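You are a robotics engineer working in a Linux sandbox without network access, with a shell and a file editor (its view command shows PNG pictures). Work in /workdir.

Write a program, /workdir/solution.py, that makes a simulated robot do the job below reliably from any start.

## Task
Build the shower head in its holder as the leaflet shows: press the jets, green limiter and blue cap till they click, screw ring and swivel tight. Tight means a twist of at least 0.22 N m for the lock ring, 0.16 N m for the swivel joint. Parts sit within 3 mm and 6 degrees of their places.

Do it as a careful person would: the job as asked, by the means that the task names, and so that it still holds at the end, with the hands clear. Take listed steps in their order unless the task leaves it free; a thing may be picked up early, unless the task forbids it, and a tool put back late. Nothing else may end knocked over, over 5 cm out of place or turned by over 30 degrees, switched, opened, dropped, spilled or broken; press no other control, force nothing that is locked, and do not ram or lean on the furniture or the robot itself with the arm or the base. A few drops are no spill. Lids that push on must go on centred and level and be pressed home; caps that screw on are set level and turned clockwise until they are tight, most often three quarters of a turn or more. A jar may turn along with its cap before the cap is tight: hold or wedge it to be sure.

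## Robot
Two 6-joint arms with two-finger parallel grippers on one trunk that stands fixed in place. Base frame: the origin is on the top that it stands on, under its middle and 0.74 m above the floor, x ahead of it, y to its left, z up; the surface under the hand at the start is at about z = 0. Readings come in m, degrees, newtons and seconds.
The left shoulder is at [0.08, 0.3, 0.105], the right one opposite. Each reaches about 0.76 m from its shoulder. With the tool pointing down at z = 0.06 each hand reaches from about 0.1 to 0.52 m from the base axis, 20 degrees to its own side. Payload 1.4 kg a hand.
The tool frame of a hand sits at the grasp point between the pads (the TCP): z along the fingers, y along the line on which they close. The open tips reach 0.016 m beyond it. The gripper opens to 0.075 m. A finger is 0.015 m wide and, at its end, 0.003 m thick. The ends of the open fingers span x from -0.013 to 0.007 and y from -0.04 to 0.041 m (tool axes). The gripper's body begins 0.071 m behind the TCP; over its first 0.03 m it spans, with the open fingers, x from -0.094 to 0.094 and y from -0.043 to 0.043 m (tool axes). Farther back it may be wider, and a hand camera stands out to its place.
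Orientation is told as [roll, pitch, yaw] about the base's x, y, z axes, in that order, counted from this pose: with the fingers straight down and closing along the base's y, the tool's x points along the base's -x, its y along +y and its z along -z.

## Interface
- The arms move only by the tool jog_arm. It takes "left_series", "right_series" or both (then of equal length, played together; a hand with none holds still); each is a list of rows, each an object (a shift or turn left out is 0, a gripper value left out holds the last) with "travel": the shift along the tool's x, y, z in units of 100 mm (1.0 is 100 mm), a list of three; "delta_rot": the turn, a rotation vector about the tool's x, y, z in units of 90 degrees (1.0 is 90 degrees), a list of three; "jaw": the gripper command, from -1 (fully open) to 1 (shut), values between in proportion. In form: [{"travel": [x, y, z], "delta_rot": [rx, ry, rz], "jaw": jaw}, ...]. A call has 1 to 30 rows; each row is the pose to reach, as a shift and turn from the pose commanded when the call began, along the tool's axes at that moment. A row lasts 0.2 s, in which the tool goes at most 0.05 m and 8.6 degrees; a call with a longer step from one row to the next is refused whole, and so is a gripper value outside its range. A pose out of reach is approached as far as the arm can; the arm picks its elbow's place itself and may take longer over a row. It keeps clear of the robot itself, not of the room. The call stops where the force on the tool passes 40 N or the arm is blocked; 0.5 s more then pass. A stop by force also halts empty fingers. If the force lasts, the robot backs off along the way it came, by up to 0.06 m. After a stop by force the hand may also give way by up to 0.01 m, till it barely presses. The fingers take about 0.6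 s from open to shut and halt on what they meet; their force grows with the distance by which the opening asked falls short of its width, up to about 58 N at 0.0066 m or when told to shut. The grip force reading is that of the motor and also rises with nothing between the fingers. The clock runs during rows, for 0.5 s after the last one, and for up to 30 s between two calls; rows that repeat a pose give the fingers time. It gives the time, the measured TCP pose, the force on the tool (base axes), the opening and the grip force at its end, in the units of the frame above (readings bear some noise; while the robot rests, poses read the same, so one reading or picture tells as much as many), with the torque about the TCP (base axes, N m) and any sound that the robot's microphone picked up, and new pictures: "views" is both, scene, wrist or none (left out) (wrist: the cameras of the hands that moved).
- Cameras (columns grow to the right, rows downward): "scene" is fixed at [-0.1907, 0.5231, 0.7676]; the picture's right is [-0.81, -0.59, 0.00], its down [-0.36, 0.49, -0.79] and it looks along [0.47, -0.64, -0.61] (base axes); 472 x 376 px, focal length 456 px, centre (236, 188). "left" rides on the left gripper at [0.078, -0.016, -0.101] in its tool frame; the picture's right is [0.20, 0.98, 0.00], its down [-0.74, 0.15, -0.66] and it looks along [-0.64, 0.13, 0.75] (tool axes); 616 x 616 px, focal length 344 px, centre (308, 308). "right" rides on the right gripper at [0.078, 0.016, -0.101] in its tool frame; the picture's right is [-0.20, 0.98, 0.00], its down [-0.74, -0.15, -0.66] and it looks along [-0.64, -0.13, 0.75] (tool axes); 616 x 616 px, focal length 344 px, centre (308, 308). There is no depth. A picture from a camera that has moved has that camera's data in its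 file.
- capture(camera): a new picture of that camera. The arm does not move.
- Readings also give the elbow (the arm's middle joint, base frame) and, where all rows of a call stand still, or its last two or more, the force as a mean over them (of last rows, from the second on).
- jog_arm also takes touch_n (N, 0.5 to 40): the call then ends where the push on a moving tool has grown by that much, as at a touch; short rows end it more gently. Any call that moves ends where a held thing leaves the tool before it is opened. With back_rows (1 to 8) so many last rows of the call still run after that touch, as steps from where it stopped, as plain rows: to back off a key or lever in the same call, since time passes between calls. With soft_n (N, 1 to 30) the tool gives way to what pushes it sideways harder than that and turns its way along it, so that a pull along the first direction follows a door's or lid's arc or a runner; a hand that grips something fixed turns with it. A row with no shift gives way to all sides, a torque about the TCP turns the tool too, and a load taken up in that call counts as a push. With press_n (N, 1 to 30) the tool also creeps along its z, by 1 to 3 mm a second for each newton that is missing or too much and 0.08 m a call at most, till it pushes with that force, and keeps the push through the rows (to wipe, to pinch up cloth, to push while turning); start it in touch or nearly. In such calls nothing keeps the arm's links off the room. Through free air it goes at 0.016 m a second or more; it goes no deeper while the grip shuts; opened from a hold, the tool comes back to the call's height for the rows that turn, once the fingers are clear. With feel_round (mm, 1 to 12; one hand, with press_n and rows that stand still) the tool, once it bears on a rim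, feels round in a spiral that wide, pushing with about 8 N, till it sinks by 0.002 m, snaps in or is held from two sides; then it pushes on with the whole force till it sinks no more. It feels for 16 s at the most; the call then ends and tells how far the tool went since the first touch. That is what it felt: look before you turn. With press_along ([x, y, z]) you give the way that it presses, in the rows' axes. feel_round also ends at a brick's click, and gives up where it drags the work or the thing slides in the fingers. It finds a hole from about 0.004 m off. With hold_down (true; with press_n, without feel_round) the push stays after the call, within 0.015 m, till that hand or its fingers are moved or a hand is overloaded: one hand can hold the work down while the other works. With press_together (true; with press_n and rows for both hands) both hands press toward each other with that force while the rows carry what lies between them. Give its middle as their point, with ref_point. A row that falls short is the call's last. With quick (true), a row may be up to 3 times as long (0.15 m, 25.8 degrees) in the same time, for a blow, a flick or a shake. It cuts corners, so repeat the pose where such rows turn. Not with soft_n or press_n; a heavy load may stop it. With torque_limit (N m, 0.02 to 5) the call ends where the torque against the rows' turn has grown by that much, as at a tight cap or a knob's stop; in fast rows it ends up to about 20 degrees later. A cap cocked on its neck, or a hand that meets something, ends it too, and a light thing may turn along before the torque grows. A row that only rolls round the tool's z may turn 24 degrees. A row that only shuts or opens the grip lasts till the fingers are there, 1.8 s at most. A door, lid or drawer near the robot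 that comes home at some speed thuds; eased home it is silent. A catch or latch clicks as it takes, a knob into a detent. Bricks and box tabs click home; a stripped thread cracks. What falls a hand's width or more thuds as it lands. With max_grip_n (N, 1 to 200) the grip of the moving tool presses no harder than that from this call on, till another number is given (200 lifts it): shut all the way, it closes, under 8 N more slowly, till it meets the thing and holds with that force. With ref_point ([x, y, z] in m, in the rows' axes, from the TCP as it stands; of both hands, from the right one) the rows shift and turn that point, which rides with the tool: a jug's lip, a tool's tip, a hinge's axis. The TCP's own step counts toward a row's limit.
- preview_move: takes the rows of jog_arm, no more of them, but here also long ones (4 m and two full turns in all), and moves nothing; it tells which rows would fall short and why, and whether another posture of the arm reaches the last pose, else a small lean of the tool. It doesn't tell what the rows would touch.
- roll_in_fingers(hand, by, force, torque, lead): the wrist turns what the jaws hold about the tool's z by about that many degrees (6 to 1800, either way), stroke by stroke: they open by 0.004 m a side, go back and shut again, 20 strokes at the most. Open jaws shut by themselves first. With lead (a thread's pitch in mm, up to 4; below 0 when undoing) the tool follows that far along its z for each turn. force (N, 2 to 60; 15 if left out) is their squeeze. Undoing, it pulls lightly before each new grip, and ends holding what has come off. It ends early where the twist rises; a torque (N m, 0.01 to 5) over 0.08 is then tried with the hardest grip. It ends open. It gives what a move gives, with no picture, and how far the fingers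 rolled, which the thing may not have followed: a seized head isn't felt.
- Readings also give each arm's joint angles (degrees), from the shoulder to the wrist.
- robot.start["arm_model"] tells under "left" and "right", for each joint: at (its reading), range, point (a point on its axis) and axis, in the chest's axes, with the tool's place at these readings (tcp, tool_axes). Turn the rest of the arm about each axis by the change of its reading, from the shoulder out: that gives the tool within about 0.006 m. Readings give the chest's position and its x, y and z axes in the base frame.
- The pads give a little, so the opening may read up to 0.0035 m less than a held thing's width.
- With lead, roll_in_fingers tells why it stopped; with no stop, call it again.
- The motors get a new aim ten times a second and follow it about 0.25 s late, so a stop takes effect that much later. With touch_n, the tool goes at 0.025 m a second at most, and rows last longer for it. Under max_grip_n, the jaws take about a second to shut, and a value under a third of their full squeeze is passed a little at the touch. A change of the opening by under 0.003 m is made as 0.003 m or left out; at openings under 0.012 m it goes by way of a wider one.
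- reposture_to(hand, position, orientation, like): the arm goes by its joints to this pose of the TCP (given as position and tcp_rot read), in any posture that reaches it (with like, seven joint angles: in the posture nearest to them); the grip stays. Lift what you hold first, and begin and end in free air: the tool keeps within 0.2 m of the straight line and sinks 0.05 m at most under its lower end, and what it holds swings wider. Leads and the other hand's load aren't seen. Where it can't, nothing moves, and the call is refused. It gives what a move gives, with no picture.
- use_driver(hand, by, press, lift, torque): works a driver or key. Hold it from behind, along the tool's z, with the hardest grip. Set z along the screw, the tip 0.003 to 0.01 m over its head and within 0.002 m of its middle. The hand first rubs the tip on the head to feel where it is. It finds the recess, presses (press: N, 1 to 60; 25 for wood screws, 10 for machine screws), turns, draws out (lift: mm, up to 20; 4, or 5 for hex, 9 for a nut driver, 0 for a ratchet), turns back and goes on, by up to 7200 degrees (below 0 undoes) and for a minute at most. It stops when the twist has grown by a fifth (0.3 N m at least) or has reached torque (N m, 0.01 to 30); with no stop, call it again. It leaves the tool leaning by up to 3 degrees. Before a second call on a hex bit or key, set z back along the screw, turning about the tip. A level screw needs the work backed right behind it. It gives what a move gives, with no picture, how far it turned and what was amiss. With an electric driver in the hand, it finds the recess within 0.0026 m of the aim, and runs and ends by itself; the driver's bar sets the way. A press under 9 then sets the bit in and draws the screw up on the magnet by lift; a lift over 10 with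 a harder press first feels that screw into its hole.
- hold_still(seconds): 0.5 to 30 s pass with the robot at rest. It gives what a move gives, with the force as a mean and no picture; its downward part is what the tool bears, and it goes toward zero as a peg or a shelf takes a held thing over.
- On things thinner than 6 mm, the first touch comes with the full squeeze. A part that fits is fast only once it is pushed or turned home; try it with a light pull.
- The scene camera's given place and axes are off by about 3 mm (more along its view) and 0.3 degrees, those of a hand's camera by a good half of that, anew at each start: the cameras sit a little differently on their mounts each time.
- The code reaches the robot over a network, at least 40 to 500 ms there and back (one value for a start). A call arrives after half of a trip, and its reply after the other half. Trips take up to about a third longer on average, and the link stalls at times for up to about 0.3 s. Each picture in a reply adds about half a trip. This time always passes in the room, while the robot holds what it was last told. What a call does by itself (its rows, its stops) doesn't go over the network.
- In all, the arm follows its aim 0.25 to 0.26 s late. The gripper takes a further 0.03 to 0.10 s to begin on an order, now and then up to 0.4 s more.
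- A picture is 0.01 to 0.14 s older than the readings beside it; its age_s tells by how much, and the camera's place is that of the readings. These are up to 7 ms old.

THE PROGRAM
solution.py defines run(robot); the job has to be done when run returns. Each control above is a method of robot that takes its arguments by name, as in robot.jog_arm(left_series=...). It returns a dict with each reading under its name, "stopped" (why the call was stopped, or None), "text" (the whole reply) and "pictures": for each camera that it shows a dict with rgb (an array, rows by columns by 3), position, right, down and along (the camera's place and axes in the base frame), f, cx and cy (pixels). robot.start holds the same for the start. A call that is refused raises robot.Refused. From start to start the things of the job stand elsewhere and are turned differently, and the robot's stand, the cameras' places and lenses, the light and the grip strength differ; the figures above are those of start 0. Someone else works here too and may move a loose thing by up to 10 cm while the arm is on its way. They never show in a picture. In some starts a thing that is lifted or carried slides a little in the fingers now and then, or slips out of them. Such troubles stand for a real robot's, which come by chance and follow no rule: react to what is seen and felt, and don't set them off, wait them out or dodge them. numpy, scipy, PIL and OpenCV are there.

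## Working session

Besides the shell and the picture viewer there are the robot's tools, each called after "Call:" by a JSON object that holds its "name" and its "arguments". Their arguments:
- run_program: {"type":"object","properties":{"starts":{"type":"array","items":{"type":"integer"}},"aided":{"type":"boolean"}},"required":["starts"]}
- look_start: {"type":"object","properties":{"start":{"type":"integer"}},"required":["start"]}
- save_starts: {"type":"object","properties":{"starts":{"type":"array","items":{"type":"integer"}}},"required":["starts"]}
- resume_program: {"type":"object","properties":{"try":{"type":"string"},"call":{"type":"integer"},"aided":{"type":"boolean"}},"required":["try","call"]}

Start 0 reads:
clock: 0.0
left_position: [0.3939, 0.2955, 0.113]
left_tcp_rot: [-0.5, 1.7, 0.2]
left_contact_force: [0.0, -0.2, -0.9]
left_torque: [0.0, 0.02, 0.02]
left_width: 0.075
left_grasp_force: 0.0
left_joint angles: [0.5, 25.3, 0.0, 76.6, 79.8, 89.5, 0.7]
left_elbow: [0.193, 0.299, 0.344]
right_position: [0.3974, -0.2952, 0.1188]
right_tcp_rot: [0.5, 1.8, -0.3]
right_contact_force: [0.0, -0.1, 0.3]
right_torque: [-0.03, 0.0, 0.02]
right_width: 0.075
right_grasp_force: 0.1
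right_joint angles: [0.5, 26.4, 0.0, 73.7, 81.8, 89.5, 0.8]
right_elbow: [0.1971, -0.299, 0.3421]
chest position: [0.0, -0.0001, 0.1048]
chest axes: [[1.0, 0.0, 0.0], [0.0, 1.0, 0.0], [0.0, 0.0, 1.0]]
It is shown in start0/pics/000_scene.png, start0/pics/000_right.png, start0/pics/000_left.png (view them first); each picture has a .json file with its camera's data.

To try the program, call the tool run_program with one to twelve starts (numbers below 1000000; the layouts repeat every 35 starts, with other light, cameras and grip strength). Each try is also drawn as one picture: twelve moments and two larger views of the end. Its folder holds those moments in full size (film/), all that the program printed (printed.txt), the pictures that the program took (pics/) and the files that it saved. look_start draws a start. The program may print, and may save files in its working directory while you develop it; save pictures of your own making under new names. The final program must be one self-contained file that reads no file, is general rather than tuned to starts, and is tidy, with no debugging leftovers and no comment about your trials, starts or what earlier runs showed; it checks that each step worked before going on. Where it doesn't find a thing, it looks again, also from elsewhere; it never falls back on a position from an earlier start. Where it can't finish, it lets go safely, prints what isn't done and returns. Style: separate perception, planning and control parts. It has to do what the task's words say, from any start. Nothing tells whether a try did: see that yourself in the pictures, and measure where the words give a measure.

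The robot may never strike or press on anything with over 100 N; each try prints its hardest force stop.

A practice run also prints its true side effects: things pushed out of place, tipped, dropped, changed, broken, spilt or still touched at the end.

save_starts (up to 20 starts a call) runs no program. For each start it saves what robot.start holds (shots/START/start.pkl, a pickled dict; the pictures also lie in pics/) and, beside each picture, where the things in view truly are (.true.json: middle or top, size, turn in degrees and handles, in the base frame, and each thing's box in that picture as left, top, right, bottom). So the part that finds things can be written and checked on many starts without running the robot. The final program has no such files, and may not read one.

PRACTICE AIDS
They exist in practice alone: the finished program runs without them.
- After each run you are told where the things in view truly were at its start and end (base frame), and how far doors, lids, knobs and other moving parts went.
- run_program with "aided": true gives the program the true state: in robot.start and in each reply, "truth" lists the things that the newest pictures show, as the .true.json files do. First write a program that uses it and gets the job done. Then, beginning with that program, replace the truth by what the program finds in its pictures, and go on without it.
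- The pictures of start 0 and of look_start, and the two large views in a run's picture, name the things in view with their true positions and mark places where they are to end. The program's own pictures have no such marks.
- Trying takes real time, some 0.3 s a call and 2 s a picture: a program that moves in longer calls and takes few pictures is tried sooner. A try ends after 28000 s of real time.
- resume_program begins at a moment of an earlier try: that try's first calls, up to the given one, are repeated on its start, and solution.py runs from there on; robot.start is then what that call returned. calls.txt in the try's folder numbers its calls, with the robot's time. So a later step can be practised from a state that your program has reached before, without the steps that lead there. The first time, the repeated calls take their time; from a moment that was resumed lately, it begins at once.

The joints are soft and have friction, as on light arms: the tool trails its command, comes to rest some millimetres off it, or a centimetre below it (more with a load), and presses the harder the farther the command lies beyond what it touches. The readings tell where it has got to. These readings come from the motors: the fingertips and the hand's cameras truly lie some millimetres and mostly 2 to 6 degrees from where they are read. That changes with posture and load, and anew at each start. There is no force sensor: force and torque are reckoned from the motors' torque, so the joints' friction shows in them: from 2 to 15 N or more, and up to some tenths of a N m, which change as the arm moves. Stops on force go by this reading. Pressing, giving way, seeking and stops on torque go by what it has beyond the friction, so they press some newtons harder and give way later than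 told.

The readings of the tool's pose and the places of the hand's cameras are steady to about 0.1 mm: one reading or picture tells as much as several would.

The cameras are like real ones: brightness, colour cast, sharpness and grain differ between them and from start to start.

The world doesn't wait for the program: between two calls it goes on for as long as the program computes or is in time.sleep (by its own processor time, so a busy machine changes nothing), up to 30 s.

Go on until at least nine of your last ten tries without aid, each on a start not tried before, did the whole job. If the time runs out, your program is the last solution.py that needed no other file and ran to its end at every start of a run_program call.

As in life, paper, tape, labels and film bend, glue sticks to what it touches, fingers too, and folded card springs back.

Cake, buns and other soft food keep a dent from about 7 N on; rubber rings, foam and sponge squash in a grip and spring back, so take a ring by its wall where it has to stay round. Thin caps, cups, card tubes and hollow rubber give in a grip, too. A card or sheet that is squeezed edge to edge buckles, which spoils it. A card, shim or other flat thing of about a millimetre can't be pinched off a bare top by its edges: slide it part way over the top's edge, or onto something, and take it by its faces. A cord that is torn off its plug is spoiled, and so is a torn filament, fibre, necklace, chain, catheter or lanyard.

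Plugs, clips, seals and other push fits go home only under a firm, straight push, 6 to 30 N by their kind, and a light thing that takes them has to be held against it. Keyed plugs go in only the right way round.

```bash
cd /workdir; ls -laR . | head -50; cat start0/pics/*.json; nproc; free -g; python3 -c "import cv2,scipy,numpy;print(cv2.__version__,scipy.__version__,numpy.__version__)"; python3 --version
```

```text
.:
total 16
drwxr-xr-x  4 agent agent 4096 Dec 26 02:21 .
drwxr-xr-x 22 root  root  4096 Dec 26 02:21 ..
drwxr-xr-x  2 agent agent 4096 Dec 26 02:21 pics
drwxr-xr-x  3 agent agent 4096 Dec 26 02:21 start0

./pics:
total 8
drwxr-xr-x 2 agent agent 4096 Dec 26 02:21 .
drwxr-xr-x 4 agent agent 4096 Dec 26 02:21 ..

./start0:
total 12
drwxr-xr-x 3 agent agent 4096 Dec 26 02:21 .
drwxr-xr-x 4 agent agent 4096 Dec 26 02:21 ..
drwxr-xr-x 2 agent agent 4096 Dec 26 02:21 pics

./start0/pics:
total 1096
drwxr-xr-x 2 agent agent   4096 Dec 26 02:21 .
drwxr-xr-x 3 agent agent   4096 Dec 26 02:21 ..
-rw-r--r-- 1 agent agent    197 Jan  1  1970 000_left.json
-rw-r--r-- 1 agent agent 343123 Jan  1  1970 000_left.png
-rw-r--r-- 1 agent agent    199 Jan  1  1970 000_right.json
-rw-r--r-- 1 agent agent 515240 Jan  1  1970 000_right.png
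-rw-r--r-- 1 agent agent    200 Jan  1  1970 000_scene.json
-rw-r--r-- 1 agent agent 238892 Jan  1  1970 000_scene.png
{"position": [0.3181, 0.2787, 0.217], "right": [-0.2055, 0.9787, -0.0049], "down": [0.7569, 0.1622, 0.633], "along": [0.6204, 0.1263, -0.7741], "f": 343.9, "cx": 308.0, "cy": 308.0, "age_s": 0.014}{"position": [0.3221, -0.2792, 0.2213], "right": [0.2091, 0.9779, 0.0004], "down": [0.7578, -0.1623, 0.632], "along": [0.6182, -0.1319, -0.7749], "f": 343.9, "cx": 308.0, "cy": 308.0, "age_s": 0.048}{"position": [-0.1907, 0.5231, 0.7676], "right": [-0.8083, -0.5888, 0.0], "down": [-0.3582, 0.4917, -0.7937], "along": [0.4673, -0.6415, -0.6084], "f": 456.3, "cx": 236.0, "cy": 188.0, "age_s": 0.092}2
               total        used        free      shared  buff/cache   available
Mem:               3           0           3           0           0           3
Swap:              0           0           0
4.12.0 1.16.1 2.3.5
Python 3.13.15
```

View /workdir/start0/pics/000_scene.png

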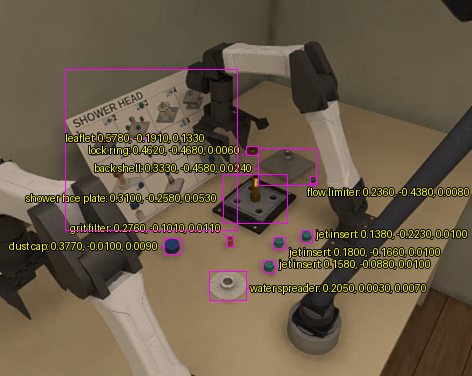

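View /workdir/start0/pics/000_right.png

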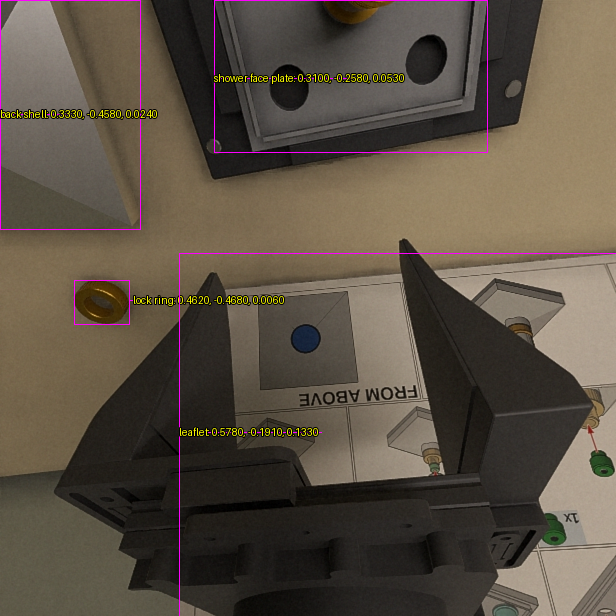

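View /workdir/start0/pics/000_left.png

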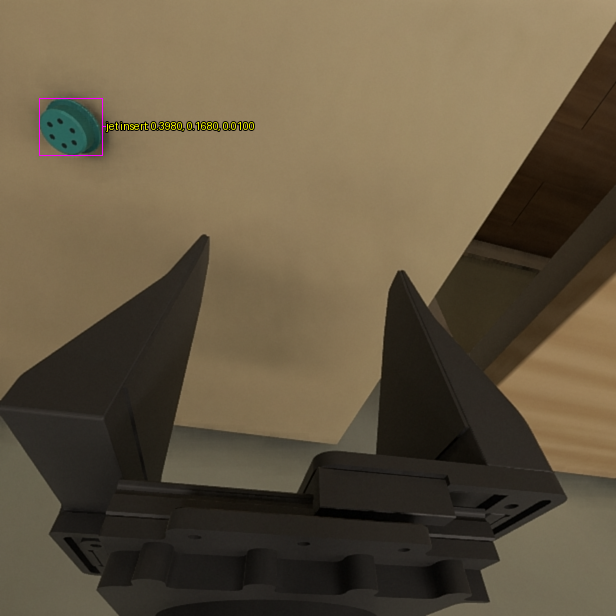

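Call:
{"name": "save_starts", "arguments": {"starts": [0,1,2,3,4,5,6,7,8,9,10,11,12,13,14,15,16,17,18,19]}}

```text
shots/0: start.pkl, pics/000_scene.true.json, pics/000_right.true.json, pics/000_left.true.json
shots/1: start.pkl, pics/000_scene.true.json, pics/000_right.true.json, pics/000_left.true.json
shots/2: start.pkl, pics/000_scene.true.json, pics/000_right.true.json, pics/000_left.true.json
shots/3: start.pkl, pics/000_scene.true.json, pics/000_right.true.json, pics/000_left.true.json
shots/4: start.pkl, pics/000_scene.true.json, pics/000_right.true.json, pics/000_left.true.json
shots/5: start.pkl, pics/000_scene.true.json, pics/000_right.true.json, pics/000_left.true.json
shots/6: start.pkl, pics/000_scene.true.json, pics/000_right.true.json, pics/000_left.true.json
shots/7: start.pkl, pics/000_scene.true.json, pics/000_right.true.json, pics/000_left.true.json
shots/8: start.pkl, pics/000_scene.true.json, pics/000_right.true.json, pics/000_left.true.json
shots/9: start.pkl, pics/000_scene.true.json, pics/000_right.true.json, pics/000_left.true.json
shots/10: start.pkl, pics/000_scene.true.json, pics/000_right.true.json, pics/000_left.true.json
shots/11: start.pkl, pics/000_scene.true.json, pics/000_right.true.json, pics/000_left.true.json
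shots/12: start.pkl, pics/000_scene.true.json, pics/000_right.true.json, pics/000_left.true.json
shots/13: start.pkl, pics/000_scene.true.json, pics/000_right.true.json, pics/000_left.true.json
shots/14: start.pkl, pics/000_scene.true.json, pics/000_right.true.json, pics/000_left.true.json
shots/15: start.pkl, pics/000_scene.true.json, pics/000_right.true.json, pics/000_left.true.json
shots/16: start.pkl, pics/000_scene.true.json, pics/000_right.true.json, pics/000_left.true.json
shots/17: start.pkl, pics/000_scene.true.json, pics/000_right.true.json, pics/000_left.true.json
shots/18: start.pkl, pics/000_scene.true.json, pics/000_right.true.json, pics/000_left.true.json
shots/19: start.pkl, pics/000_scene.true.json, pics/000_right.true.json, pics/000_left.true.json
```

Call:
{"name": "look_start", "arguments": {"start": 1}}

```text
clock: 0.0
left_position: [0.3964, 0.2952, 0.1128]
left_tcp_rot: [-0.5, 1.1, 0.0]
left_contact_force: [-0.8, -0.4, 0.1]
left_torque: [-0.02, 0.05, -0.04]
left_width: 0.075
left_grasp_force: 0.1
left_joint angles: [0.5, 25.3, 0.0, 76.5, 79.3, 89.5, 0.5]
left_elbow: [0.1929, 0.2989, 0.3439]
right_position: [0.3979, -0.2955, 0.1196]
right_tcp_rot: [0.5, 1.6, -0.1]
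right_contact_force: [-0.5, 1.0, 0.6]
right_torque: [-0.01, 0.0, -0.03]
right_width: 0.075
right_grasp_force: 0.1
right_joint angles: [0.4, 26.3, 0.0, 73.7, 81.6, 89.5, 0.5]
right_elbow: [0.1969, -0.2991, 0.342]
chest position: [0.0, 0.0, 0.1051]
chest axes: [[1.0, 0.0, 0.0], [0.0, 1.0, 0.0], [0.0, 0.0, 1.0]]
pictures: runs/002_start1/pics/000_scene.png, runs/002_start1/pics/000_right.png, runs/002_start1/pics/000_left.png
```

Call:
{"name": "save_starts", "arguments": {"starts": [20,21,22,23,24,25,26,27,28,29,30,31,32,33,34]}}

```text
shots/20: start.pkl, pics/000_scene.true.json, pics/000_right.true.json, pics/000_left.true.json
shots/21: start.pkl, pics/000_scene.true.json, pics/000_right.true.json, pics/000_left.true.json
shots/22: start.pkl, pics/000_scene.true.json, pics/000_right.true.json, pics/000_left.true.json
shots/23: start.pkl, pics/000_scene.true.json, pics/000_right.true.json, pics/000_left.true.json
shots/24: start.pkl, pics/000_scene.true.json, pics/000_right.true.json, pics/000_left.true.json
shots/25: start.pkl, pics/000_scene.true.json, pics/000_right.true.json, pics/000_left.true.json
shots/26: start.pkl, pics/000_scene.true.json, pics/000_right.true.json, pics/000_left.true.json
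shots/27: start.pkl, pics/000_scene.true.json, pics/000_right.true.json, pics/000_left.true.json
shots/28: start.pkl, pics/000_scene.true.json, pics/000_right.true.json, pics/000_left.true.json
shots/29: start.pkl, pics/000_scene.true.json, pics/000_right.true.json, pics/000_left.true.json
shots/30: start.pkl, pics/000_scene.true.json, pics/000_right.true.json, pics/000_left.true.json
shots/31: start.pkl, pics/000_scene.true.json, pics/000_right.true.json, pics/000_left.true.json
shots/32: start.pkl, pics/000_scene.true.json, pics/000_right.true.json, pics/000_left.true.json
shots/33: start.pkl, pics/000_scene.true.json, pics/000_right.true.json, pics/000_left.true.json
shots/34: start.pkl, pics/000_scene.true.json, pics/000_right.true.json, pics/000_left.true.json
```

```bash
cd /workdir; ls -R shots/0 runs; cat shots/0/pics/000_scene.true.json; echo; cat shots/0/pics/000_right.true.json; echo; cat shots/0/pics/000_left.true.json; python3 -c "
import pickle
d=pickle.load(open('shots/0/start.pkl','rb'))
for k,v in d.items():
    if k=='pictures':
        for c,p in v.items(): print(c,{a:(b if a!='rgb' else b.shape) for a,b in p.items()})
    else: print(k,repr(v))
"
```

```text
runs:
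002_start1

runs/002_start1:
pics

runs/002_start1/pics:
000_left.json
000_left.png
000_right.json
000_right.png
000_scene.json
000_scene.png

shots/0:
pics
start.pkl

shots/0/pics:
000_left.json
000_left.png
000_left.true.json
000_right.json
000_right.png
000_right.true.json
000_scene.json
000_scene.png
000_scene.true.json
{"time_s": 0.0, "things": [{"name": "water spreader", "centre": [0.205, 0.003, 0.007], "size": [0.08, 0.08, 0.014], "yaw": -6.0, "tilt": 0, "foot_top_z": [0.0, 0.014], "box": [209, 271, 246, 300]}, {"name": "back shell", "centre": [0.333, -0.458, 0.024], "size": [0.12, 0.12, 0.048], "yaw": -99.0, "tilt": 0, "foot_top_z": [0.0, 0.048], "box": [258, 148, 316, 185]}, {"name": "grit filter", "centre": [0.276, -0.101, 0.011], "size": [0.016, 0.016, 0.021], "yaw": -126.0, "tilt": 0, "foot_top_z": [0.0, 0.021], "box": [227, 236, 233, 247]}, {"name": "jet insert", "centre": [0.138, -0.223, 0.01], "size": [0.027, 0.027, 0.02], "yaw": -20.0, "tilt": 0, "foot_top_z": [0.0, 0.02], "box": [301, 230, 312, 242]}, {"name": "jet insert", "centre": [0.398, 0.168, 0.01], "size": [0.027, 0.027, 0.02], "yaw": -61.0, "tilt": 0, "foot_top_z": [0.0, 0.02]}, {"name": "jet insert", "centre": [0.158, -0.088, 0.01], "size": [0.027, 0.027, 0.02], "yaw": 179.0, "tilt": 0, "foot_top_z": [0.0, 0.02], "box": [263, 260, 275, 272]}, {"name": "jet insert", "centre": [0.18, -0.166, 0.01], "size": [0.027, 0.027, 0.02], "yaw": 125.0, "tilt": 0, "foot_top_z": [0.0, 0.02], "box": [273, 237, 285, 248]}, {"name": "lock ring", "centre": [0.462, -0.468, 0.006], "size": [0.036, 0.036, 0.012], "yaw": -149.0, "tilt": 0, "foot_top_z": [0.0, 0.012], "box": [246, 146, 258, 155]}, {"name": "flow limiter", "centre": [0.236, -0.438, 0.008], "size": [0.018, 0.018, 0.016], "yaw": 113.0, "tilt": 0, "foot_top_z":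 [0.0, 0.016], "box": [310, 176, 316, 183]}, {"name": "dust cap", "centre": [0.377, -0.01, 0.009], "size": [0.036, 0.036, 0.018], "yaw": 96.0, "tilt": 0, "foot_top_z": [0.0, 0.018], "box": [164, 238, 180, 254]}, {"name": "shower face plate", "centre": [0.31, -0.258, 0.053], "size": [0.12, 0.12, 0.082], "yaw": -90.0, "tilt": 0, "foot_top_z": [0.012, 0.094], "box": [223, 174, 287, 223]}, {"name": "leaflet", "centre": [0.578, -0.191, 0.133], "size": [0.42, 0.193, 0.265], "yaw": -94.0, "tilt": 0, "foot_top_z": [0.0, 0.265], "box": [65, 69, 237, 230]}]}
{"time_s": 0.0, "things": [{"name": "water spreader", "centre": [0.205, 0.003, 0.007], "size": [0.08, 0.08, 0.014], "yaw": -6.0, "tilt": 0, "foot_top_z": [0.0, 0.014]}, {"name": "back shell", "centre": [0.333, -0.458, 0.024], "size": [0.12, 0.12, 0.048], "yaw": -99.0, "tilt": 0, "foot_top_z": [0.0, 0.048], "box": [0, 0, 140, 229]}, {"name": "grit filter", "centre": [0.276, -0.101, 0.011], "size": [0.016, 0.016, 0.021], "yaw": -126.0, "tilt": 0, "foot_top_z": [0.0, 0.021]}, {"name": "jet insert", "centre": [0.138, -0.223, 0.01], "size": [0.027, 0.027, 0.02], "yaw": -20.0, "tilt": 0, "foot_top_z": [0.0, 0.02]}, {"name": "jet insert", "centre": [0.398, 0.168, 0.01], "size": [0.027, 0.027, 0.02], "yaw": -61.0, "tilt": 0, "foot_top_z": [0.0, 0.02]}, {"name": "jet insert", "centre": [0.158, -0.088, 0.01], "size": [0.027, 0.027, 0.02], "yaw": 179.0, "tilt": 0, "foot_top_z": [0.0, 0.02]}, {"name": "jet insert", "centre": [0.18, -0.166, 0.01], "size": [0.027, 0.027, 0.02], "yaw": 125.0, "tilt": 0, "foot_top_z": [0.0, 0.02]}, {"name": "lock ring", "centre": [0.462, -0.468, 0.006], "size": [0.036, 0.036, 0.012], "yaw": -149.0, "tilt": 0, "foot_top_z": [0.0, 0.012], "box": [74, 280, 129, 324]}, {"name": "flow limiter", "centre": [0.236, -0.438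, 0.008], "size": [0.018, 0.018, 0.016], "yaw": 113.0, "tilt": 0, "foot_top_z": [0.0, 0.016]}, {"name": "dust cap", "centre": [0.377, -0.01, 0.009], "size": [0.036, 0.036, 0.018], "yaw": 96.0, "tilt": 0, "foot_top_z": [0.0, 0.018]}, {"name": "shower face plate", "centre": [0.31, -0.258, 0.053], "size": [0.12, 0.12, 0.082], "yaw": -90.0, "tilt": 0, "foot_top_z": [0.012, 0.094], "box": [214, 0, 487, 152]}, {"name": "leaflet", "centre": [0.578, -0.191, 0.133], "size": [0.42, 0.193, 0.265], "yaw": -94.0, "tilt": 0, "foot_top_z": [0.0, 0.265], "box": [179, 253, 616, 616]}]}
{"time_s": 0.0, "things": [{"name": "water spreader", "centre": [0.205, 0.003, 0.007], "size": [0.08, 0.08, 0.014], "yaw": -6.0, "tilt": 0, "foot_top_z": [0.0, 0.014]}, {"name": "back shell", "centre": [0.333, -0.458, 0.024], "size": [0.12, 0.12, 0.048], "yaw": -99.0, "tilt": 0, "foot_top_z": [0.0, 0.048]}, {"name": "grit filter", "centre": [0.276, -0.101, 0.011], "size": [0.016, 0.016, 0.021], "yaw": -126.0, "tilt": 0, "foot_top_z": [0.0, 0.021]}, {"name": "jet insert", "centre": [0.138, -0.223, 0.01], "size": [0.027, 0.027, 0.02], "yaw": -20.0, "tilt": 0, "foot_top_z": [0.0, 0.02]}, {"name": "jet insert", "centre": [0.398, 0.168, 0.01], "size": [0.027, 0.027, 0.02], "yaw": -61.0, "tilt": 0, "foot_top_z": [0.0, 0.02], "box": [39, 98, 102, 155]}, {"name": "jet insert", "centre": [0.158, -0.088, 0.01], "size": [0.027, 0.027, 0.02], "yaw": 179.0, "tilt": 0, "foot_top_z": [0.0, 0.02]}, {"name": "jet insert", "centre": [0.18, -0.166, 0.01], "size": [0.027, 0.027, 0.02], "yaw": 125.0, "tilt": 0, "foot_top_z": [0.0, 0.02]}, {"name": "lock ring", "centre": [0.462, -0.468, 0.006], "size": [0.036, 0.036, 0.012], "yaw": -149.0, "tilt": 0, "foot_top_z": [0.0, 0.012]}, {"name": "flow limiter", "centre": [0.236, -0.438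, 0.008], "size": [0.018, 0.018, 0.016], "yaw": 113.0, "tilt": 0, "foot_top_z": [0.0, 0.016]}, {"name": "dust cap", "centre": [0.377, -0.01, 0.009], "size": [0.036, 0.036, 0.018], "yaw": 96.0, "tilt": 0, "foot_top_z": [0.0, 0.018]}, {"name": "shower face plate", "centre": [0.31, -0.258, 0.053], "size": [0.12, 0.12, 0.082], "yaw": -90.0, "tilt": 0, "foot_top_z": [0.012, 0.094]}, {"name": "leaflet", "centre": [0.578, -0.191, 0.133], "size": [0.42, 0.193, 0.265], "yaw": -94.0, "tilt": 0, "foot_top_z": [0.0, 0.265]}]}stopped None
text 'clock: 0.0\nleft_position: [0.3939, 0.2955, 0.113]\nleft_tcp_rot: [-0.5, 1.7, 0.2]\nleft_contact_force: [0.0, -0.2, -0.9]\nleft_torque: [0.0, 0.02, 0.02]\nleft_width: 0.075\nleft_grasp_force: 0.0\nleft_joint angles: [0.5, 25.3, 0.0, 76.6, 79.8, 89.5, 0.7]\nleft_elbow: [0.193, 0.299, 0.344]\nright_position: [0.3974, -0.2952, 0.1188]\nright_tcp_rot: [0.5, 1.8, -0.3]\nright_contact_force: [0.0, -0.1, 0.3]\nright_torque: [-0.03, 0.0, 0.02]\nright_width: 0.075\nright_grasp_force: 0.1\nright_joint angles: [0.5, 26.4, 0.0, 73.7, 81.8, 89.5, 0.8]\nright_elbow: [0.1971, -0.299, 0.3421]\nchest position: [0.0, -0.0001, 0.1048]\nchest axes: [[1.0, 0.0, 0.0], [0.0, 1.0, 0.0], [0.0, 0.0, 1.0]]'
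clock 0.0
left_position [0.3939, 0.2955, 0.113]
left_tcp_rot [-0.5, 1.7, 0.2]
left_contact_force [0.0, -0.2, -0.9]
left_torque [0.0, 0.02, 0.02]
left_width 0.075
left_grasp_force 0.0
left_joint angles [0.5, 25.3, 0.0, 76.6, 79.8, 89.5, 0.7]
left_elbow [0.193, 0.299, 0.344]
right_position [0.3974, -0.2952, 0.1188]
right_tcp_rot [0.5, 1.8, -0.3]
right_contact_force [0.0, -0.1, 0.3]
right_torque [-0.03, 0.0, 0.02]
right_width 0.075
right_grasp_force 0.1
right_joint angles [0.5, 26.4, 0.0, 73.7, 81.8, 89.5, 0.8]
right_elbow [0.1971, -0.299, 0.3421]
chest position [0.0, -0.0001, 0.1048]
chest axes [[1.0, 0.0, 0.0], [0.0, 1.0, 0.0], [0.0, 0.0, 1.0]]
scene {'position': array([-0.1907,  0.5231,  0.7676]), 'right': array([-0.8083, -0.5888,  0.    ]), 'down': array([-0.3582,  0.4917, -0.7937]), 'along': array([ 0.4673, -0.6415, -0.6084]), 'f': 456.3, 'cx': 236.0, 'cy': 188.0, 'age_s': 0.092, 'rgb': (376, 472, 3)}
right {'position': array([ 0.3221, -0.2792,  0.2213]), 'right': array([2.091e-01, 9.779e-01, 4.000e-04]), 'down': array([ 0.7578, -0.1623,  0.632 ]), 'along': array([ 0.6182, -0.1319, -0.7749]), 'f': 343.9, 'cx': 308.0, 'cy': 308.0, 'age_s': 0.048, 'rgb': (616, 616, 3)}
left {'position': array([0.3181, 0.2787, 0.217 ]), 'right': array([-0.2055,  0.9787, -0.0049]), 'down': array([0.7569, 0.1622, 0.633 ]), 'along': array([ 0.6204,  0.1263, -0.7741]), 'f': 343.9, 'cx': 308.0, 'cy': 308.0, 'age_s': 0.014, 'rgb': (616, 616, 3)}
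arm_model {'left': {'at': [0.47, 25.33, 0.0, 76.55, 79.81, 89.46, 0.65], 'range': [[-148.0, 173.0], [-88.0, 118.0], [0.0, 0.0], [2.0, 175.0], [-88.0, 88.0], [2.0, 178.0], [-118.0, 118.0]], 'point': [[0.06, 0.3, -0.0409], [0.08, 0.2998, 0.0], [0.08, 0.2998, 0.0], [0.193, 0.2989, 0.2386], [0.445, 0.2968, 0.2469], [0.4823, 0.2965, 0.1718], [0.4418, 0.2965, 0.1376]], 'axis': [[0.0, 0.0, -1.0], [0.0082, 1.0, 0.0], [0.0, 0.0, 0.0], [0.0082, 1.0, 0.0], [0.0082, 1.0, 0.0], [0.9995, -0.0082, -0.0295], [0.0296, 0.0092, 0.9995]], 'slides': [False, False, False, False, False, False, False], 'tcp': [0.394, 0.2952, 0.008], 'tool_axes': [[-0.9996, -0.0032, 0.0296], [-0.0035, 1.0, -0.0091], [-0.0296, -0.0092, -0.9995]]}, 'right': {'at': [0.49, 26.39, 0.0, 73.69, 81.76, 89.49, 0.79], 'range': [[-148.0, 173.0], [-88.0, 118.0], [0.0, 0.0], [2.0, 175.0], [-88.0, 88.0], [2.0, 178.0], [-118.0, 118.0]], 'point': [[0.06, -0.3, -0.0409], [0.08, -0.2998, 0.0], [0.08, -0.2998, 0.0], [0.1973, -0.2988, 0.2365], [0.4491, -0.2966, 0.2527], [0.4862, -0.2963, 0.1775], [0.4455, -0.2964, 0.1435]], 'axis': [[0.0, 0.0, 1.0], [-0.0086, 1.0, 0.0], [0.0, 0.0, 0.0], [-0.0086, 1.0, 0.0], [-0.0086, 1.0, 0.0], [-0.9995, -0.0086, 0.0321], [-0.0321, 0.0086, -0.9994]], 'slides': [False, False, False, False, False, False, False], 'tcp': [0.3974, -0.295, 0.014], 'tool_axes': [[-0.9995, 0.0052, 0.0322], [0.0055, 1.0, 0.0085], [-0.0321, 0.0086, -0.9994]]}}
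```

View /workdir/runs/002_start1/pics/000_scene.png

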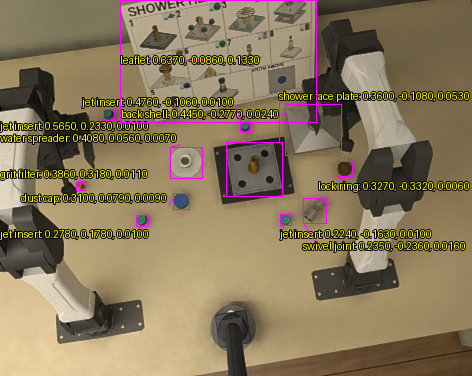

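```bash
cd /workdir; mkdir -p tmp; cat > tmp/lay.py <<'E'
import json,pickle,numpy as np,cv2
rows=[]
for s in range(35):
    th={}
    allth=[]
    for c in ['scene','left','right']:
        t=json.load(open(f'shots/{s}/pics/000_{c}.true.json'))['things']
        if len(t)>len(allth): allth=t
    d=pickle.load(open(f'shots/{s}/start.pkl','rb'))
    print('---',s,len(allth),'scene',d['pictures']['scene']['position'],d['pictures']['scene']['f'],d['pictures']['scene']['rgb'].shape,d['pictures']['left']['f'],d['pictures']['left']['rgb'].shape,d['left_position'],d['right_position'])
    print('; '.join(f"{t['name'].split()[-1] if t['name']!='jet insert' else 'jet'} {t['centre'][0]:.3f},{t['centre'][1]:.3f}"+(f" y{t['yaw']:.0f}" if t['name'] in('leaflet','shower face plate','back shell') else '')+(f" tilt{t['tilt']}" if t['tilt'] else '') for t in sorted(allth,key=lambda t:t['name'])))
ims=[]
for s in range(35):
    d=pickle.load(open(f'shots/{s}/start.pkl','rb'))
    im=cv2.resize(d['pictures']['scene']['rgb'][:,:,::-1],(472,376)).copy()
    cv2.putText(im,str(s),(5,25),0,0.8,(0,255,255),2)
    ims.append(im)
ims.append(ims[0]*0)
for k in range(3):
    cv2.imwrite(f'tmp/m{k}.png',np.vstack([np.hstack(ims[k*12+r*4:k*12+r*4+4]) for r in range(3)]))
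E
python3 tmp/lay.py
```

```text
--- 0 12 scene [-0.1907  0.5231  0.7676] 456.3 (376, 472, 3) 343.9 (616, 616, 3) [0.3939, 0.2955, 0.113] [0.3974, -0.2952, 0.1188]
shell 0.333,-0.458 y-99; cap 0.377,-0.010; limiter 0.236,-0.438; filter 0.276,-0.101; jet 0.138,-0.223; jet 0.398,0.168; jet 0.158,-0.088; jet 0.180,-0.166; leaflet 0.578,-0.191 y-94; ring 0.462,-0.468; plate 0.310,-0.258 y-90; spreader 0.205,0.003
--- 1 13 scene [ 0.0641 -0.0153  1.0526] 436.9 (376, 472, 3) 343.9 (616, 616, 3) [0.3964, 0.2952, 0.1128] [0.3979, -0.2955, 0.1196]
shell 0.445,-0.277 y91; cap 0.310,0.079; limiter 0.493,-0.386; filter 0.386,0.318; jet 0.565,0.233; jet 0.476,-0.106; jet 0.224,-0.163; jet 0.278,0.178; leaflet 0.637,-0.086 y-86; ring 0.327,-0.332; plate 0.360,-0.108 y-90; joint 0.235,-0.236 tilt92; spreader 0.408,0.056
--- 2 10 scene [ 0.045  -0.2208  1.1197] 360.8 (376, 472, 3) 343.9 (616, 616, 3) [0.3955, 0.2949, 0.1131] [0.397, -0.2954, 0.1193]
shell 0.265,-0.424 y-91; cap 0.234,-0.020; jet 0.410,0.159; jet 0.249,0.055; jet 0.143,-0.239; jet 0.317,0.063; leaflet 0.599,-0.227 y-91; plate 0.310,-0.208 y-90; joint 0.144,-0.477 tilt92; spreader 0.357,-0.038
--- 3 13 scene [-0.1818 -0.3083  1.3338] 516.5 (376, 472, 3) 343.9 (616, 616, 3) [0.3961, 0.2949, 0.1127] [0.3968, -0.295, 0.119]
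shell 0.410,-0.331 y-108; cap 0.350,0.049; limiter 0.240,-0.136; filter 0.478,-0.132; jet 0.355,0.258; jet 0.213,0.064; jet 0.220,0.169; jet 0.268,0.045; leaflet 0.640,-0.061 y-85; ring 0.154,-0.348; plate 0.360,-0.108 y-90; joint 0.379,-0.467 tilt92; spreader 0.411,0.146
--- 4 13 scene [ 0.1059 -0.0139  1.0942] 455.9 (376, 472, 3) 343.9 (616, 616, 3) [0.3967, 0.2952, 0.1121] [0.3971, -0.2953, 0.1187]
shell 0.457,-0.364 y-93; cap 0.373,0.185; limiter 0.223,-0.140; filter 0.468,0.199; jet 0.224,-0.067; jet 0.396,0.252; jet 0.295,0.015; jet 0.236,0.247; leaflet 0.637,-0.131 y-91; ring 0.180,-0.347; plate 0.360,-0.108 y-90; joint 0.345,-0.261 tilt92; spreader 0.411,0.074
--- 5 12 scene [0.0603 0.0375 1.0369] 402.0 (376, 472, 3) 343.9 (616, 616, 3) [0.3983, 0.2951, 0.1158] [0.397, -0.2953, 0.1192]
shell 0.366,-0.365 y-7; cap 0.199,-0.115; limiter 0.261,-0.314; filter 0.355,0.036; jet 0.426,0.213; jet 0.243,-0.053; jet 0.230,-0.216; jet 0.498,0.258; leaflet 0.646,-0.124 y-87; plate 0.360,-0.108 y-90; joint 0.203,-0.311 tilt92; spreader 0.402,0.125
--- 6 13 scene [-0.0955 -0.2586  1.3499] 516.5 (376, 472, 3) 343.9 (616, 616, 3) [0.3963, 0.2954, 0.1127] [0.3968, -0.2952, 0.1192]
shell 0.432,-0.339 y-97; cap 0.243,0.268; limiter 0.266,-0.214; filter 0.401,0.081; jet 0.210,0.133; jet 0.513,0.093; jet 0.244,-0.089; jet 0.427,0.252; leaflet 0.633,-0.192 y-86; ring 0.166,-0.074; plate 0.360,-0.108 y-90; joint 0.176,-0.216 tilt92; spreader 0.319,0.165
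--- 7 13 scene [-0.1808 -0.2579  1.3843] 516.5 (376, 472, 3) 343.9 (616, 616, 3) [0.398, 0.2952, 0.1035] [0.3966, -0.2954, 0.1198]
shell 0.514,-0.260 y8; cap 0.227,0.342; limiter 0.221,-0.368; filter 0.486,0.322; jet 0.442,0.122; jet 0.077,0.121; jet 0.227,-0.052; jet 0.136,-0.001; leaflet 0.632,0.069 y-85; ring 0.246,0.014; plate 0.360,-0.008 y-90; joint 0.251,-0.167 tilt92; spreader 0.397,0.203
--- 8 13 scene [-0.0319  0.0916  0.9769] 380.0 (376, 472, 3) 343.9 (616, 616, 3) [0.3973, 0.2952, 0.1244] [0.299, -0.243, 0.1255]
shell 0.148,0.117 y-140; cap 0.569,0.153; limiter 0.102,-0.113; filter 0.379,-0.078; jet 0.487,0.323; jet 0.435,0.180; jet 0.355,0.353; jet 0.496,0.252; leaflet 0.513,-0.172 y-131; ring 0.449,-0.020; plate 0.319,0.022 y-135; joint 0.231,-0.208 tilt92; spreader 0.328,0.210
--- 9 13 scene [0.0185 0.217  1.0085] 476.8 (376, 472, 3) 343.9 (616, 616, 3) [0.3966, 0.2956, 0.1118] [0.397, -0.2955, 0.1186]
shell 0.324,-0.237 y-90; cap 0.285,0.129; limiter 0.222,-0.200; filter 0.421,-0.040; jet 0.186,-0.095; jet 0.453,0.188; jet 0.381,0.287; jet 0.420,-0.167; leaflet 0.574,-0.127 y-92; ring 0.388,0.143; plate 0.310,-0.058 y-90; joint 0.366,-0.385 tilt92; spreader 0.181,0.064
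--- 10 12 scene [-0.1851 -0.2218  1.3931] 516.5 (376, 472, 3) 343.9 (616, 616, 3) [0.3977, 0.2954, 0.1156] [0.3956, -0.2958, 0.1201]
shell 0.398,-0.368 y-6; cap 0.231,0.075; limiter 0.160,-0.463; filter 0.526,-0.012; jet 0.398,0.002; jet 0.210,-0.106; jet 0.491,-0.146; jet 0.206,-0.190; leaflet 0.644,-0.271 y-90; plate 0.360,-0.208 y-90; joint 0.370,-0.499 tilt92; spreader 0.465,0.154
--- 11 13 scene [ 0.5445 -0.3671  1.3814] 516.5 (376, 472, 3) 343.9 (616, 616, 3) [0.3881, 0.2193, 0.112] [0.3971, -0.295, 0.1191]
shell 0.787,0.077 y178; cap 0.359,-0.028; limiter 0.438,0.012; filter 0.391,-0.205; jet 0.416,-0.096; jet 0.262,-0.192; jet 0.691,0.003; jet 0.468,-0.115; leaflet 0.644,0.287 y-3; ring 0.733,-0.116; plate 0.558,0.010 y0; joint 0.531,0.134 tilt92; spreader 0.355,0.159
--- 12 13 scene [-0.0397 -0.2099  1.0272] 445.8 (376, 472, 3) 343.9 (616, 616, 3) [0.3973, 0.2955, 0.1052] [0.3964, -0.2959, 0.119]
shell 0.436,-0.424 y-92; cap 0.478,-0.059; limiter 0.483,-0.165; filter 0.297,-0.032; jet 0.159,-0.078; jet 0.254,-0.111; jet 0.491,-0.234; jet 0.304,0.174; leaflet 0.644,-0.104 y-92; ring 0.211,-0.418; plate 0.360,-0.208 y-90; joint 0.193,-0.199 tilt92; spreader 0.340,0.061
--- 13 12 scene [ 0.0564 -0.3443  1.0993] 323.9 (376, 472, 3) 343.9 (616, 616, 3) [0.3983, 0.2947, 0.1141] [0.3965, -0.2954, 0.1196]
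shell 0.367,-0.385 y101; cap 0.225,0.168; filter 0.430,-0.189; jet 0.308,0.078; jet 0.128,-0.123; jet 0.372,-0.076; jet 0.163,-0.183; leaflet 0.578,-0.211 y-87; ring 0.210,-0.355; plate 0.310,-0.208 y-90; joint 0.160,-0.256 tilt92; spreader 0.479,0.082
--- 14 13 scene [-0.4987 -0.0861  0.6723] 464.4 (376, 472, 3) 343.9 (616, 616, 3) [0.3042, 0.2962, 0.1359] [0.396, -0.2953, 0.1192]
shell 0.540,-0.142 y143; cap 0.036,0.120; limiter 0.384,-0.222; filter 0.314,0.136; jet 0.196,0.119; jet 0.164,0.183; jet 0.192,-0.065; jet 0.119,-0.127; leaflet 0.549,0.113 y-45; ring 0.318,-0.212; plate 0.367,-0.070 y-45; joint 0.636,-0.317 tilt92; spreader 0.263,0.267
--- 15 13 scene [-0.0531 -0.0414  1.0908] 455.6 (376, 472, 3) 343.9 (616, 616, 3) [0.3983, 0.2955, 0.1175] [0.3982, -0.2954, 0.1186]
shell 0.340,-0.569 y122; cap 0.163,0.082; limiter 0.503,-0.201; filter 0.233,-0.099; jet 0.468,-0.119; jet 0.276,0.103; jet 0.339,0.115; jet 0.249,-0.291; leaflet 0.651,-0.271 y-91; ring 0.493,-0.292; plate 0.360,-0.208 y-90; joint 0.187,-0.420 tilt92; spreader 0.467,0.104
--- 16 13 scene [0.0444 0.0364 1.0311] 430.5 (376, 472, 3) 343.9 (616, 616, 3) [0.3961, 0.2947, 0.1175] [0.3945, -0.2957, 0.124]
shell 0.318,-0.200 y92; cap 0.247,0.249; limiter 0.220,-0.202; filter 0.423,0.143; jet 0.411,0.185; jet 0.314,0.137; jet 0.356,0.296; jet 0.195,-0.041; leaflet 0.627,0.015 y-89; ring 0.175,0.101; plate 0.360,-0.008 y-90; joint 0.470,-0.130 tilt92; spreader 0.464,0.314
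--- 17 13 scene [0.0575 0.0762 1.0701] 466.7 (376, 472, 3) 343.9 (616, 616, 3) [0.3984, 0.295, 0.1121] [0.3994, -0.2962, 0.1191]
shell 0.392,-0.366 y-60; cap 0.456,0.039; limiter 0.266,-0.308; filter 0.440,0.179; jet 0.487,-0.086; jet 0.332,0.266; jet 0.492,-0.187; jet 0.184,-0.055; leaflet 0.638,-0.088 y-92; ring 0.219,-0.189; plate 0.360,-0.108 y-90; joint 0.354,-0.222 tilt92; spreader 0.326,0.069
--- 18 13 scene [-0.05   -0.3169  1.1447] 419.9 (376, 472, 3) 343.9 (616, 616, 3) [0.3964, 0.2955, 0.1131] [0.3973, -0.2952, 0.1194]
shell 0.327,-0.649 y-5; cap 0.236,-0.169; limiter 0.179,-0.552; filter 0.252,-0.099; jet 0.472,-0.317; jet 0.340,-0.027; jet 0.432,-0.168; jet 0.411,-0.001; leaflet 0.615,-0.281 y-92; ring 0.234,-0.419; plate 0.360,-0.308 y-90; joint 0.154,-0.356 tilt92; spreader 0.291,0.082
--- 19 13 scene [-0.0041  0.0579  1.0372] 474.7 (376, 472, 3) 343.9 (616, 616, 3) [0.3969, 0.295, 0.1136] [0.3955, -0.2951, 0.1199]
shell 0.336,-0.215 y-80; cap 0.205,0.143; limiter 0.192,-0.156; filter 0.493,0.212; jet 0.444,0.272; jet 0.458,0.059; jet 0.389,0.192; jet 0.305,0.243; leaflet 0.612,-0.035 y-88; ring 0.272,-0.375; plate 0.360,-0.008 y-90; joint 0.466,-0.057 tilt92; spreader 0.170,0.015
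--- 20 13 scene [-0.0608 -0.182   1.1736] 425.4 (376, 472, 3) 343.9 (616, 616, 3) [0.3973, 0.2947, 0.1131] [0.3979, -0.2956, 0.1194]
shell 0.358,-0.673 y-84; cap 0.133,-0.141; limiter 0.302,-0.523; filter 0.355,-0.205; jet 0.158,-0.277; jet 0.133,-0.077; jet 0.378,-0.301; jet 0.319,0.053; leaflet 0.524,-0.360 y-91; ring 0.304,-0.197; plate 0.260,-0.308 y-90; joint 0.121,-0.432 tilt92; spreader 0.339,-0.090
--- 21 13 scene [ 0.0358 -0.3427  1.1584] 420.2 (376, 472, 3) 343.9 (616, 616, 3) [0.3965, 0.2951, 0.1128] [0.3971, -0.2955, 0.1193]
shell 0.316,-0.639 y87; cap 0.313,-0.151; limiter 0.440,-0.380; filter 0.266,0.013; jet 0.199,-0.062; jet 0.230,-0.165; jet 0.185,-0.349; jet 0.172,0.066; leaflet 0.596,-0.297 y-89; ring 0.273,-0.485; plate 0.310,-0.308 y-90; joint 0.450,-0.229 tilt92; spreader 0.443,0.031
--- 22 12 scene [-0.3212  0.3511  0.7767] 516.5 (376, 472, 3) 343.9 (616, 616, 3) [0.3978, 0.2945, 0.108] [0.397, -0.2955, 0.119]
shell 0.356,-0.454 y-69; cap 0.474,0.048; limiter 0.414,-0.157; filter 0.357,-0.088; jet 0.135,-0.251; jet 0.218,-0.393; jet 0.266,-0.094; jet 0.174,-0.145; leaflet 0.570,-0.208 y-88; plate 0.310,-0.258 y-90; joint 0.213,-0.568 tilt92; spreader 0.298,0.085
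--- 23 13 scene [-0.5345  0.6556  0.847 ] 516.5 (376, 472, 3) 343.9 (616, 616, 3) [0.3971, 0.2956, 0.1133] [0.397, -0.2953, 0.119]
shell 0.397,-0.425 y-108; cap 0.271,0.054; limiter 0.472,-0.235; filter 0.211,0.072; jet 0.205,-0.186; jet 0.350,0.267; jet 0.447,-0.016; jet 0.364,0.212; leaflet 0.625,-0.146 y-83; ring 0.181,-0.114; plate 0.360,-0.108 y-90; joint 0.374,-0.255 tilt92; spreader 0.356,0.068
--- 24 13 scene [-0.1362 -0.2458  1.3773] 516.5 (376, 472, 3) 343.9 (616, 616, 3) [0.3984, 0.2947, 0.1151] [0.3969, -0.2955, 0.1262]
shell 0.351,-0.406 y96; cap 0.251,0.106; limiter 0.151,-0.146; filter 0.186,-0.074; jet 0.491,-0.040; jet 0.485,-0.113; jet 0.502,0.028; jet 0.409,0.119; leaflet 0.645,-0.217 y-89; ring 0.236,-0.134; plate 0.360,-0.108 y-90; joint 0.287,-0.267 tilt92; spreader 0.195,0.231
--- 25 12 scene [ 0.1092 -0.4791  1.1133] 421.7 (376, 472, 3) 343.9 (616, 616, 3) [0.3047, 0.2957, 0.1263] [0.398, -0.295, 0.1194]
shell 0.637,-0.333 y-94; cap 0.106,0.024; limiter 0.355,-0.423; filter 0.268,-0.052; jet 0.572,-0.106; jet 0.326,0.042; jet 0.238,0.069; jet 0.137,-0.152; leaflet 0.610,0.078 y-46; ring 0.479,-0.229; plate 0.402,-0.105 y-45; joint 0.443,-0.303 tilt92
--- 26 13 scene [-0.094   0.0092  1.0383] 381.6 (376, 472, 3) 343.9 (616, 616, 3) [0.3961, 0.2951, 0.1134] [0.3978, -0.2959, 0.1197]
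shell 0.471,-0.357 y-13; cap 0.325,0.172; limiter 0.263,-0.502; filter 0.378,0.013; jet 0.432,0.047; jet 0.326,0.243; jet 0.211,-0.132; jet 0.212,0.126; leaflet 0.587,-0.011 y-87; ring 0.233,-0.221; plate 0.360,-0.108 y-90; joint 0.294,-0.335 tilt92; spreader 0.172,-0.019
--- 27 13 scene [-0.1271  0.076   1.0622] 516.5 (376, 472, 3) 343.9 (616, 616, 3) [0.3958, 0.2951, 0.1188] [0.3945, -0.2955, 0.1253]
shell 0.453,-0.330 y79; cap 0.216,0.133; limiter 0.444,-0.065; filter 0.256,0.240; jet 0.446,0.300; jet 0.330,0.239; jet 0.211,-0.191; jet 0.156,-0.209; leaflet 0.590,0.032 y-91; ring 0.155,-0.030; plate 0.310,-0.058 y-90; joint 0.426,-0.165 tilt92; spreader 0.399,0.087
--- 28 10 scene [-0.2172 -0.742   0.4175] 442.2 (376, 472, 3) 343.9 (616, 616, 3) [0.3928, 0.295, 0.115] [0.3974, -0.2952, 0.1189]
shell 0.324,-0.341 y83; cap 0.248,0.162; limiter 0.427,-0.177; filter 0.318,0.098; jet 0.434,-0.091; jet 0.208,-0.034; leaflet 0.592,-0.200 y-89; plate 0.310,-0.158 y-90; joint 0.204,-0.284 tilt92; spreader 0.498,0.118
--- 29 13 scene [0.0109 0.0674 1.0277] 450.2 (376, 472, 3) 343.9 (616, 616, 3) [0.3959, 0.2953, 0.1126] [0.3961, -0.2949, 0.1196]
shell 0.193,-0.489 y-68; cap 0.270,0.071; limiter 0.246,-0.245; filter 0.381,0.085; jet 0.491,-0.219; jet 0.319,-0.033; jet 0.187,-0.137; jet 0.418,-0.019; leaflet 0.641,-0.308 y-86; ring 0.205,-0.016; plate 0.360,-0.208 y-90; joint 0.175,-0.214 tilt92; spreader 0.509,0.012
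--- 30 13 scene [-0.0495 -0.1484  1.039 ] 401.0 (376, 472, 3) 343.9 (616, 616, 3) [0.3973, 0.2952, 0.1133] [0.3978, -0.2951, 0.1191]
shell 0.438,-0.251 y-86; cap 0.204,0.376; limiter 0.263,-0.163; filter 0.134,0.041; jet 0.186,-0.004; jet 0.349,0.146; jet 0.433,0.125; jet 0.405,0.262; leaflet 0.618,-0.047 y-91; ring 0.232,-0.294; plate 0.360,-0.008 y-90; joint 0.467,-0.073 tilt93; spreader 0.536,0.295
--- 31 12 scene [0.0027 0.0402 1.1436] 402.5 (376, 472, 3) 343.9 (616, 616, 3) [0.3972, 0.2956, 0.1125] [0.3973, -0.2952, 0.119]
shell 0.495,-0.391 y-160; cap 0.541,0.201; filter 0.343,0.025; jet 0.236,0.112; jet 0.466,-0.052; jet 0.296,0.216; jet 0.107,0.108; leaflet 0.612,-0.084 y-87; ring 0.456,0.029; plate 0.360,-0.108 y-90; joint 0.260,-0.330 tilt92; spreader 0.347,0.126
--- 32 7 scene [-1.1275  2.3148  0.7963] 516.5 (376, 472, 3) 343.9 (616, 616, 3) [0.3978, 0.2951, 0.1153] [0.3987, -0.295, 0.1187]
shell 0.458,-0.472 y-107; cap 0.458,0.164; jet 0.343,0.180; jet 0.403,0.162; leaflet 0.613,-0.150 y-87; plate 0.360,-0.108 y-90; spreader 0.135,-0.087
--- 33 13 scene [ 0.0864 -0.0482  1.1104] 409.8 (376, 472, 3) 343.9 (616, 616, 3) [0.398, 0.2956, 0.104] [0.3965, -0.2956, 0.1194]
shell 0.413,-0.299 y62; cap 0.302,0.350; limiter 0.218,-0.196; filter 0.193,0.058; jet 0.250,-0.021; jet 0.372,0.162; jet 0.404,0.384; jet 0.279,0.237; leaflet 0.638,0.006 y-91; ring 0.160,-0.017; plate 0.360,-0.008 y-90; joint 0.235,-0.105 tilt92; spreader 0.436,0.256
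--- 34 13 scene [ 0.3235 -0.2641  1.0472] 507.8 (376, 472, 3) 343.9 (616, 616, 3) [0.3877, 0.2205, 0.1275] [0.3987, -0.2957, 0.1193]
shell 0.685,0.094 y-90; cap 0.156,-0.078; limiter 0.620,0.185; filter 0.259,-0.118; jet 0.391,0.135; jet 0.384,-0.107; jet 0.335,0.123; jet 0.397,0.003; leaflet 0.591,0.316 y0; ring 0.735,-0.034; plate 0.508,0.060 y0; joint 0.513,-0.127 tilt92; spreader 0.221,0.089
```

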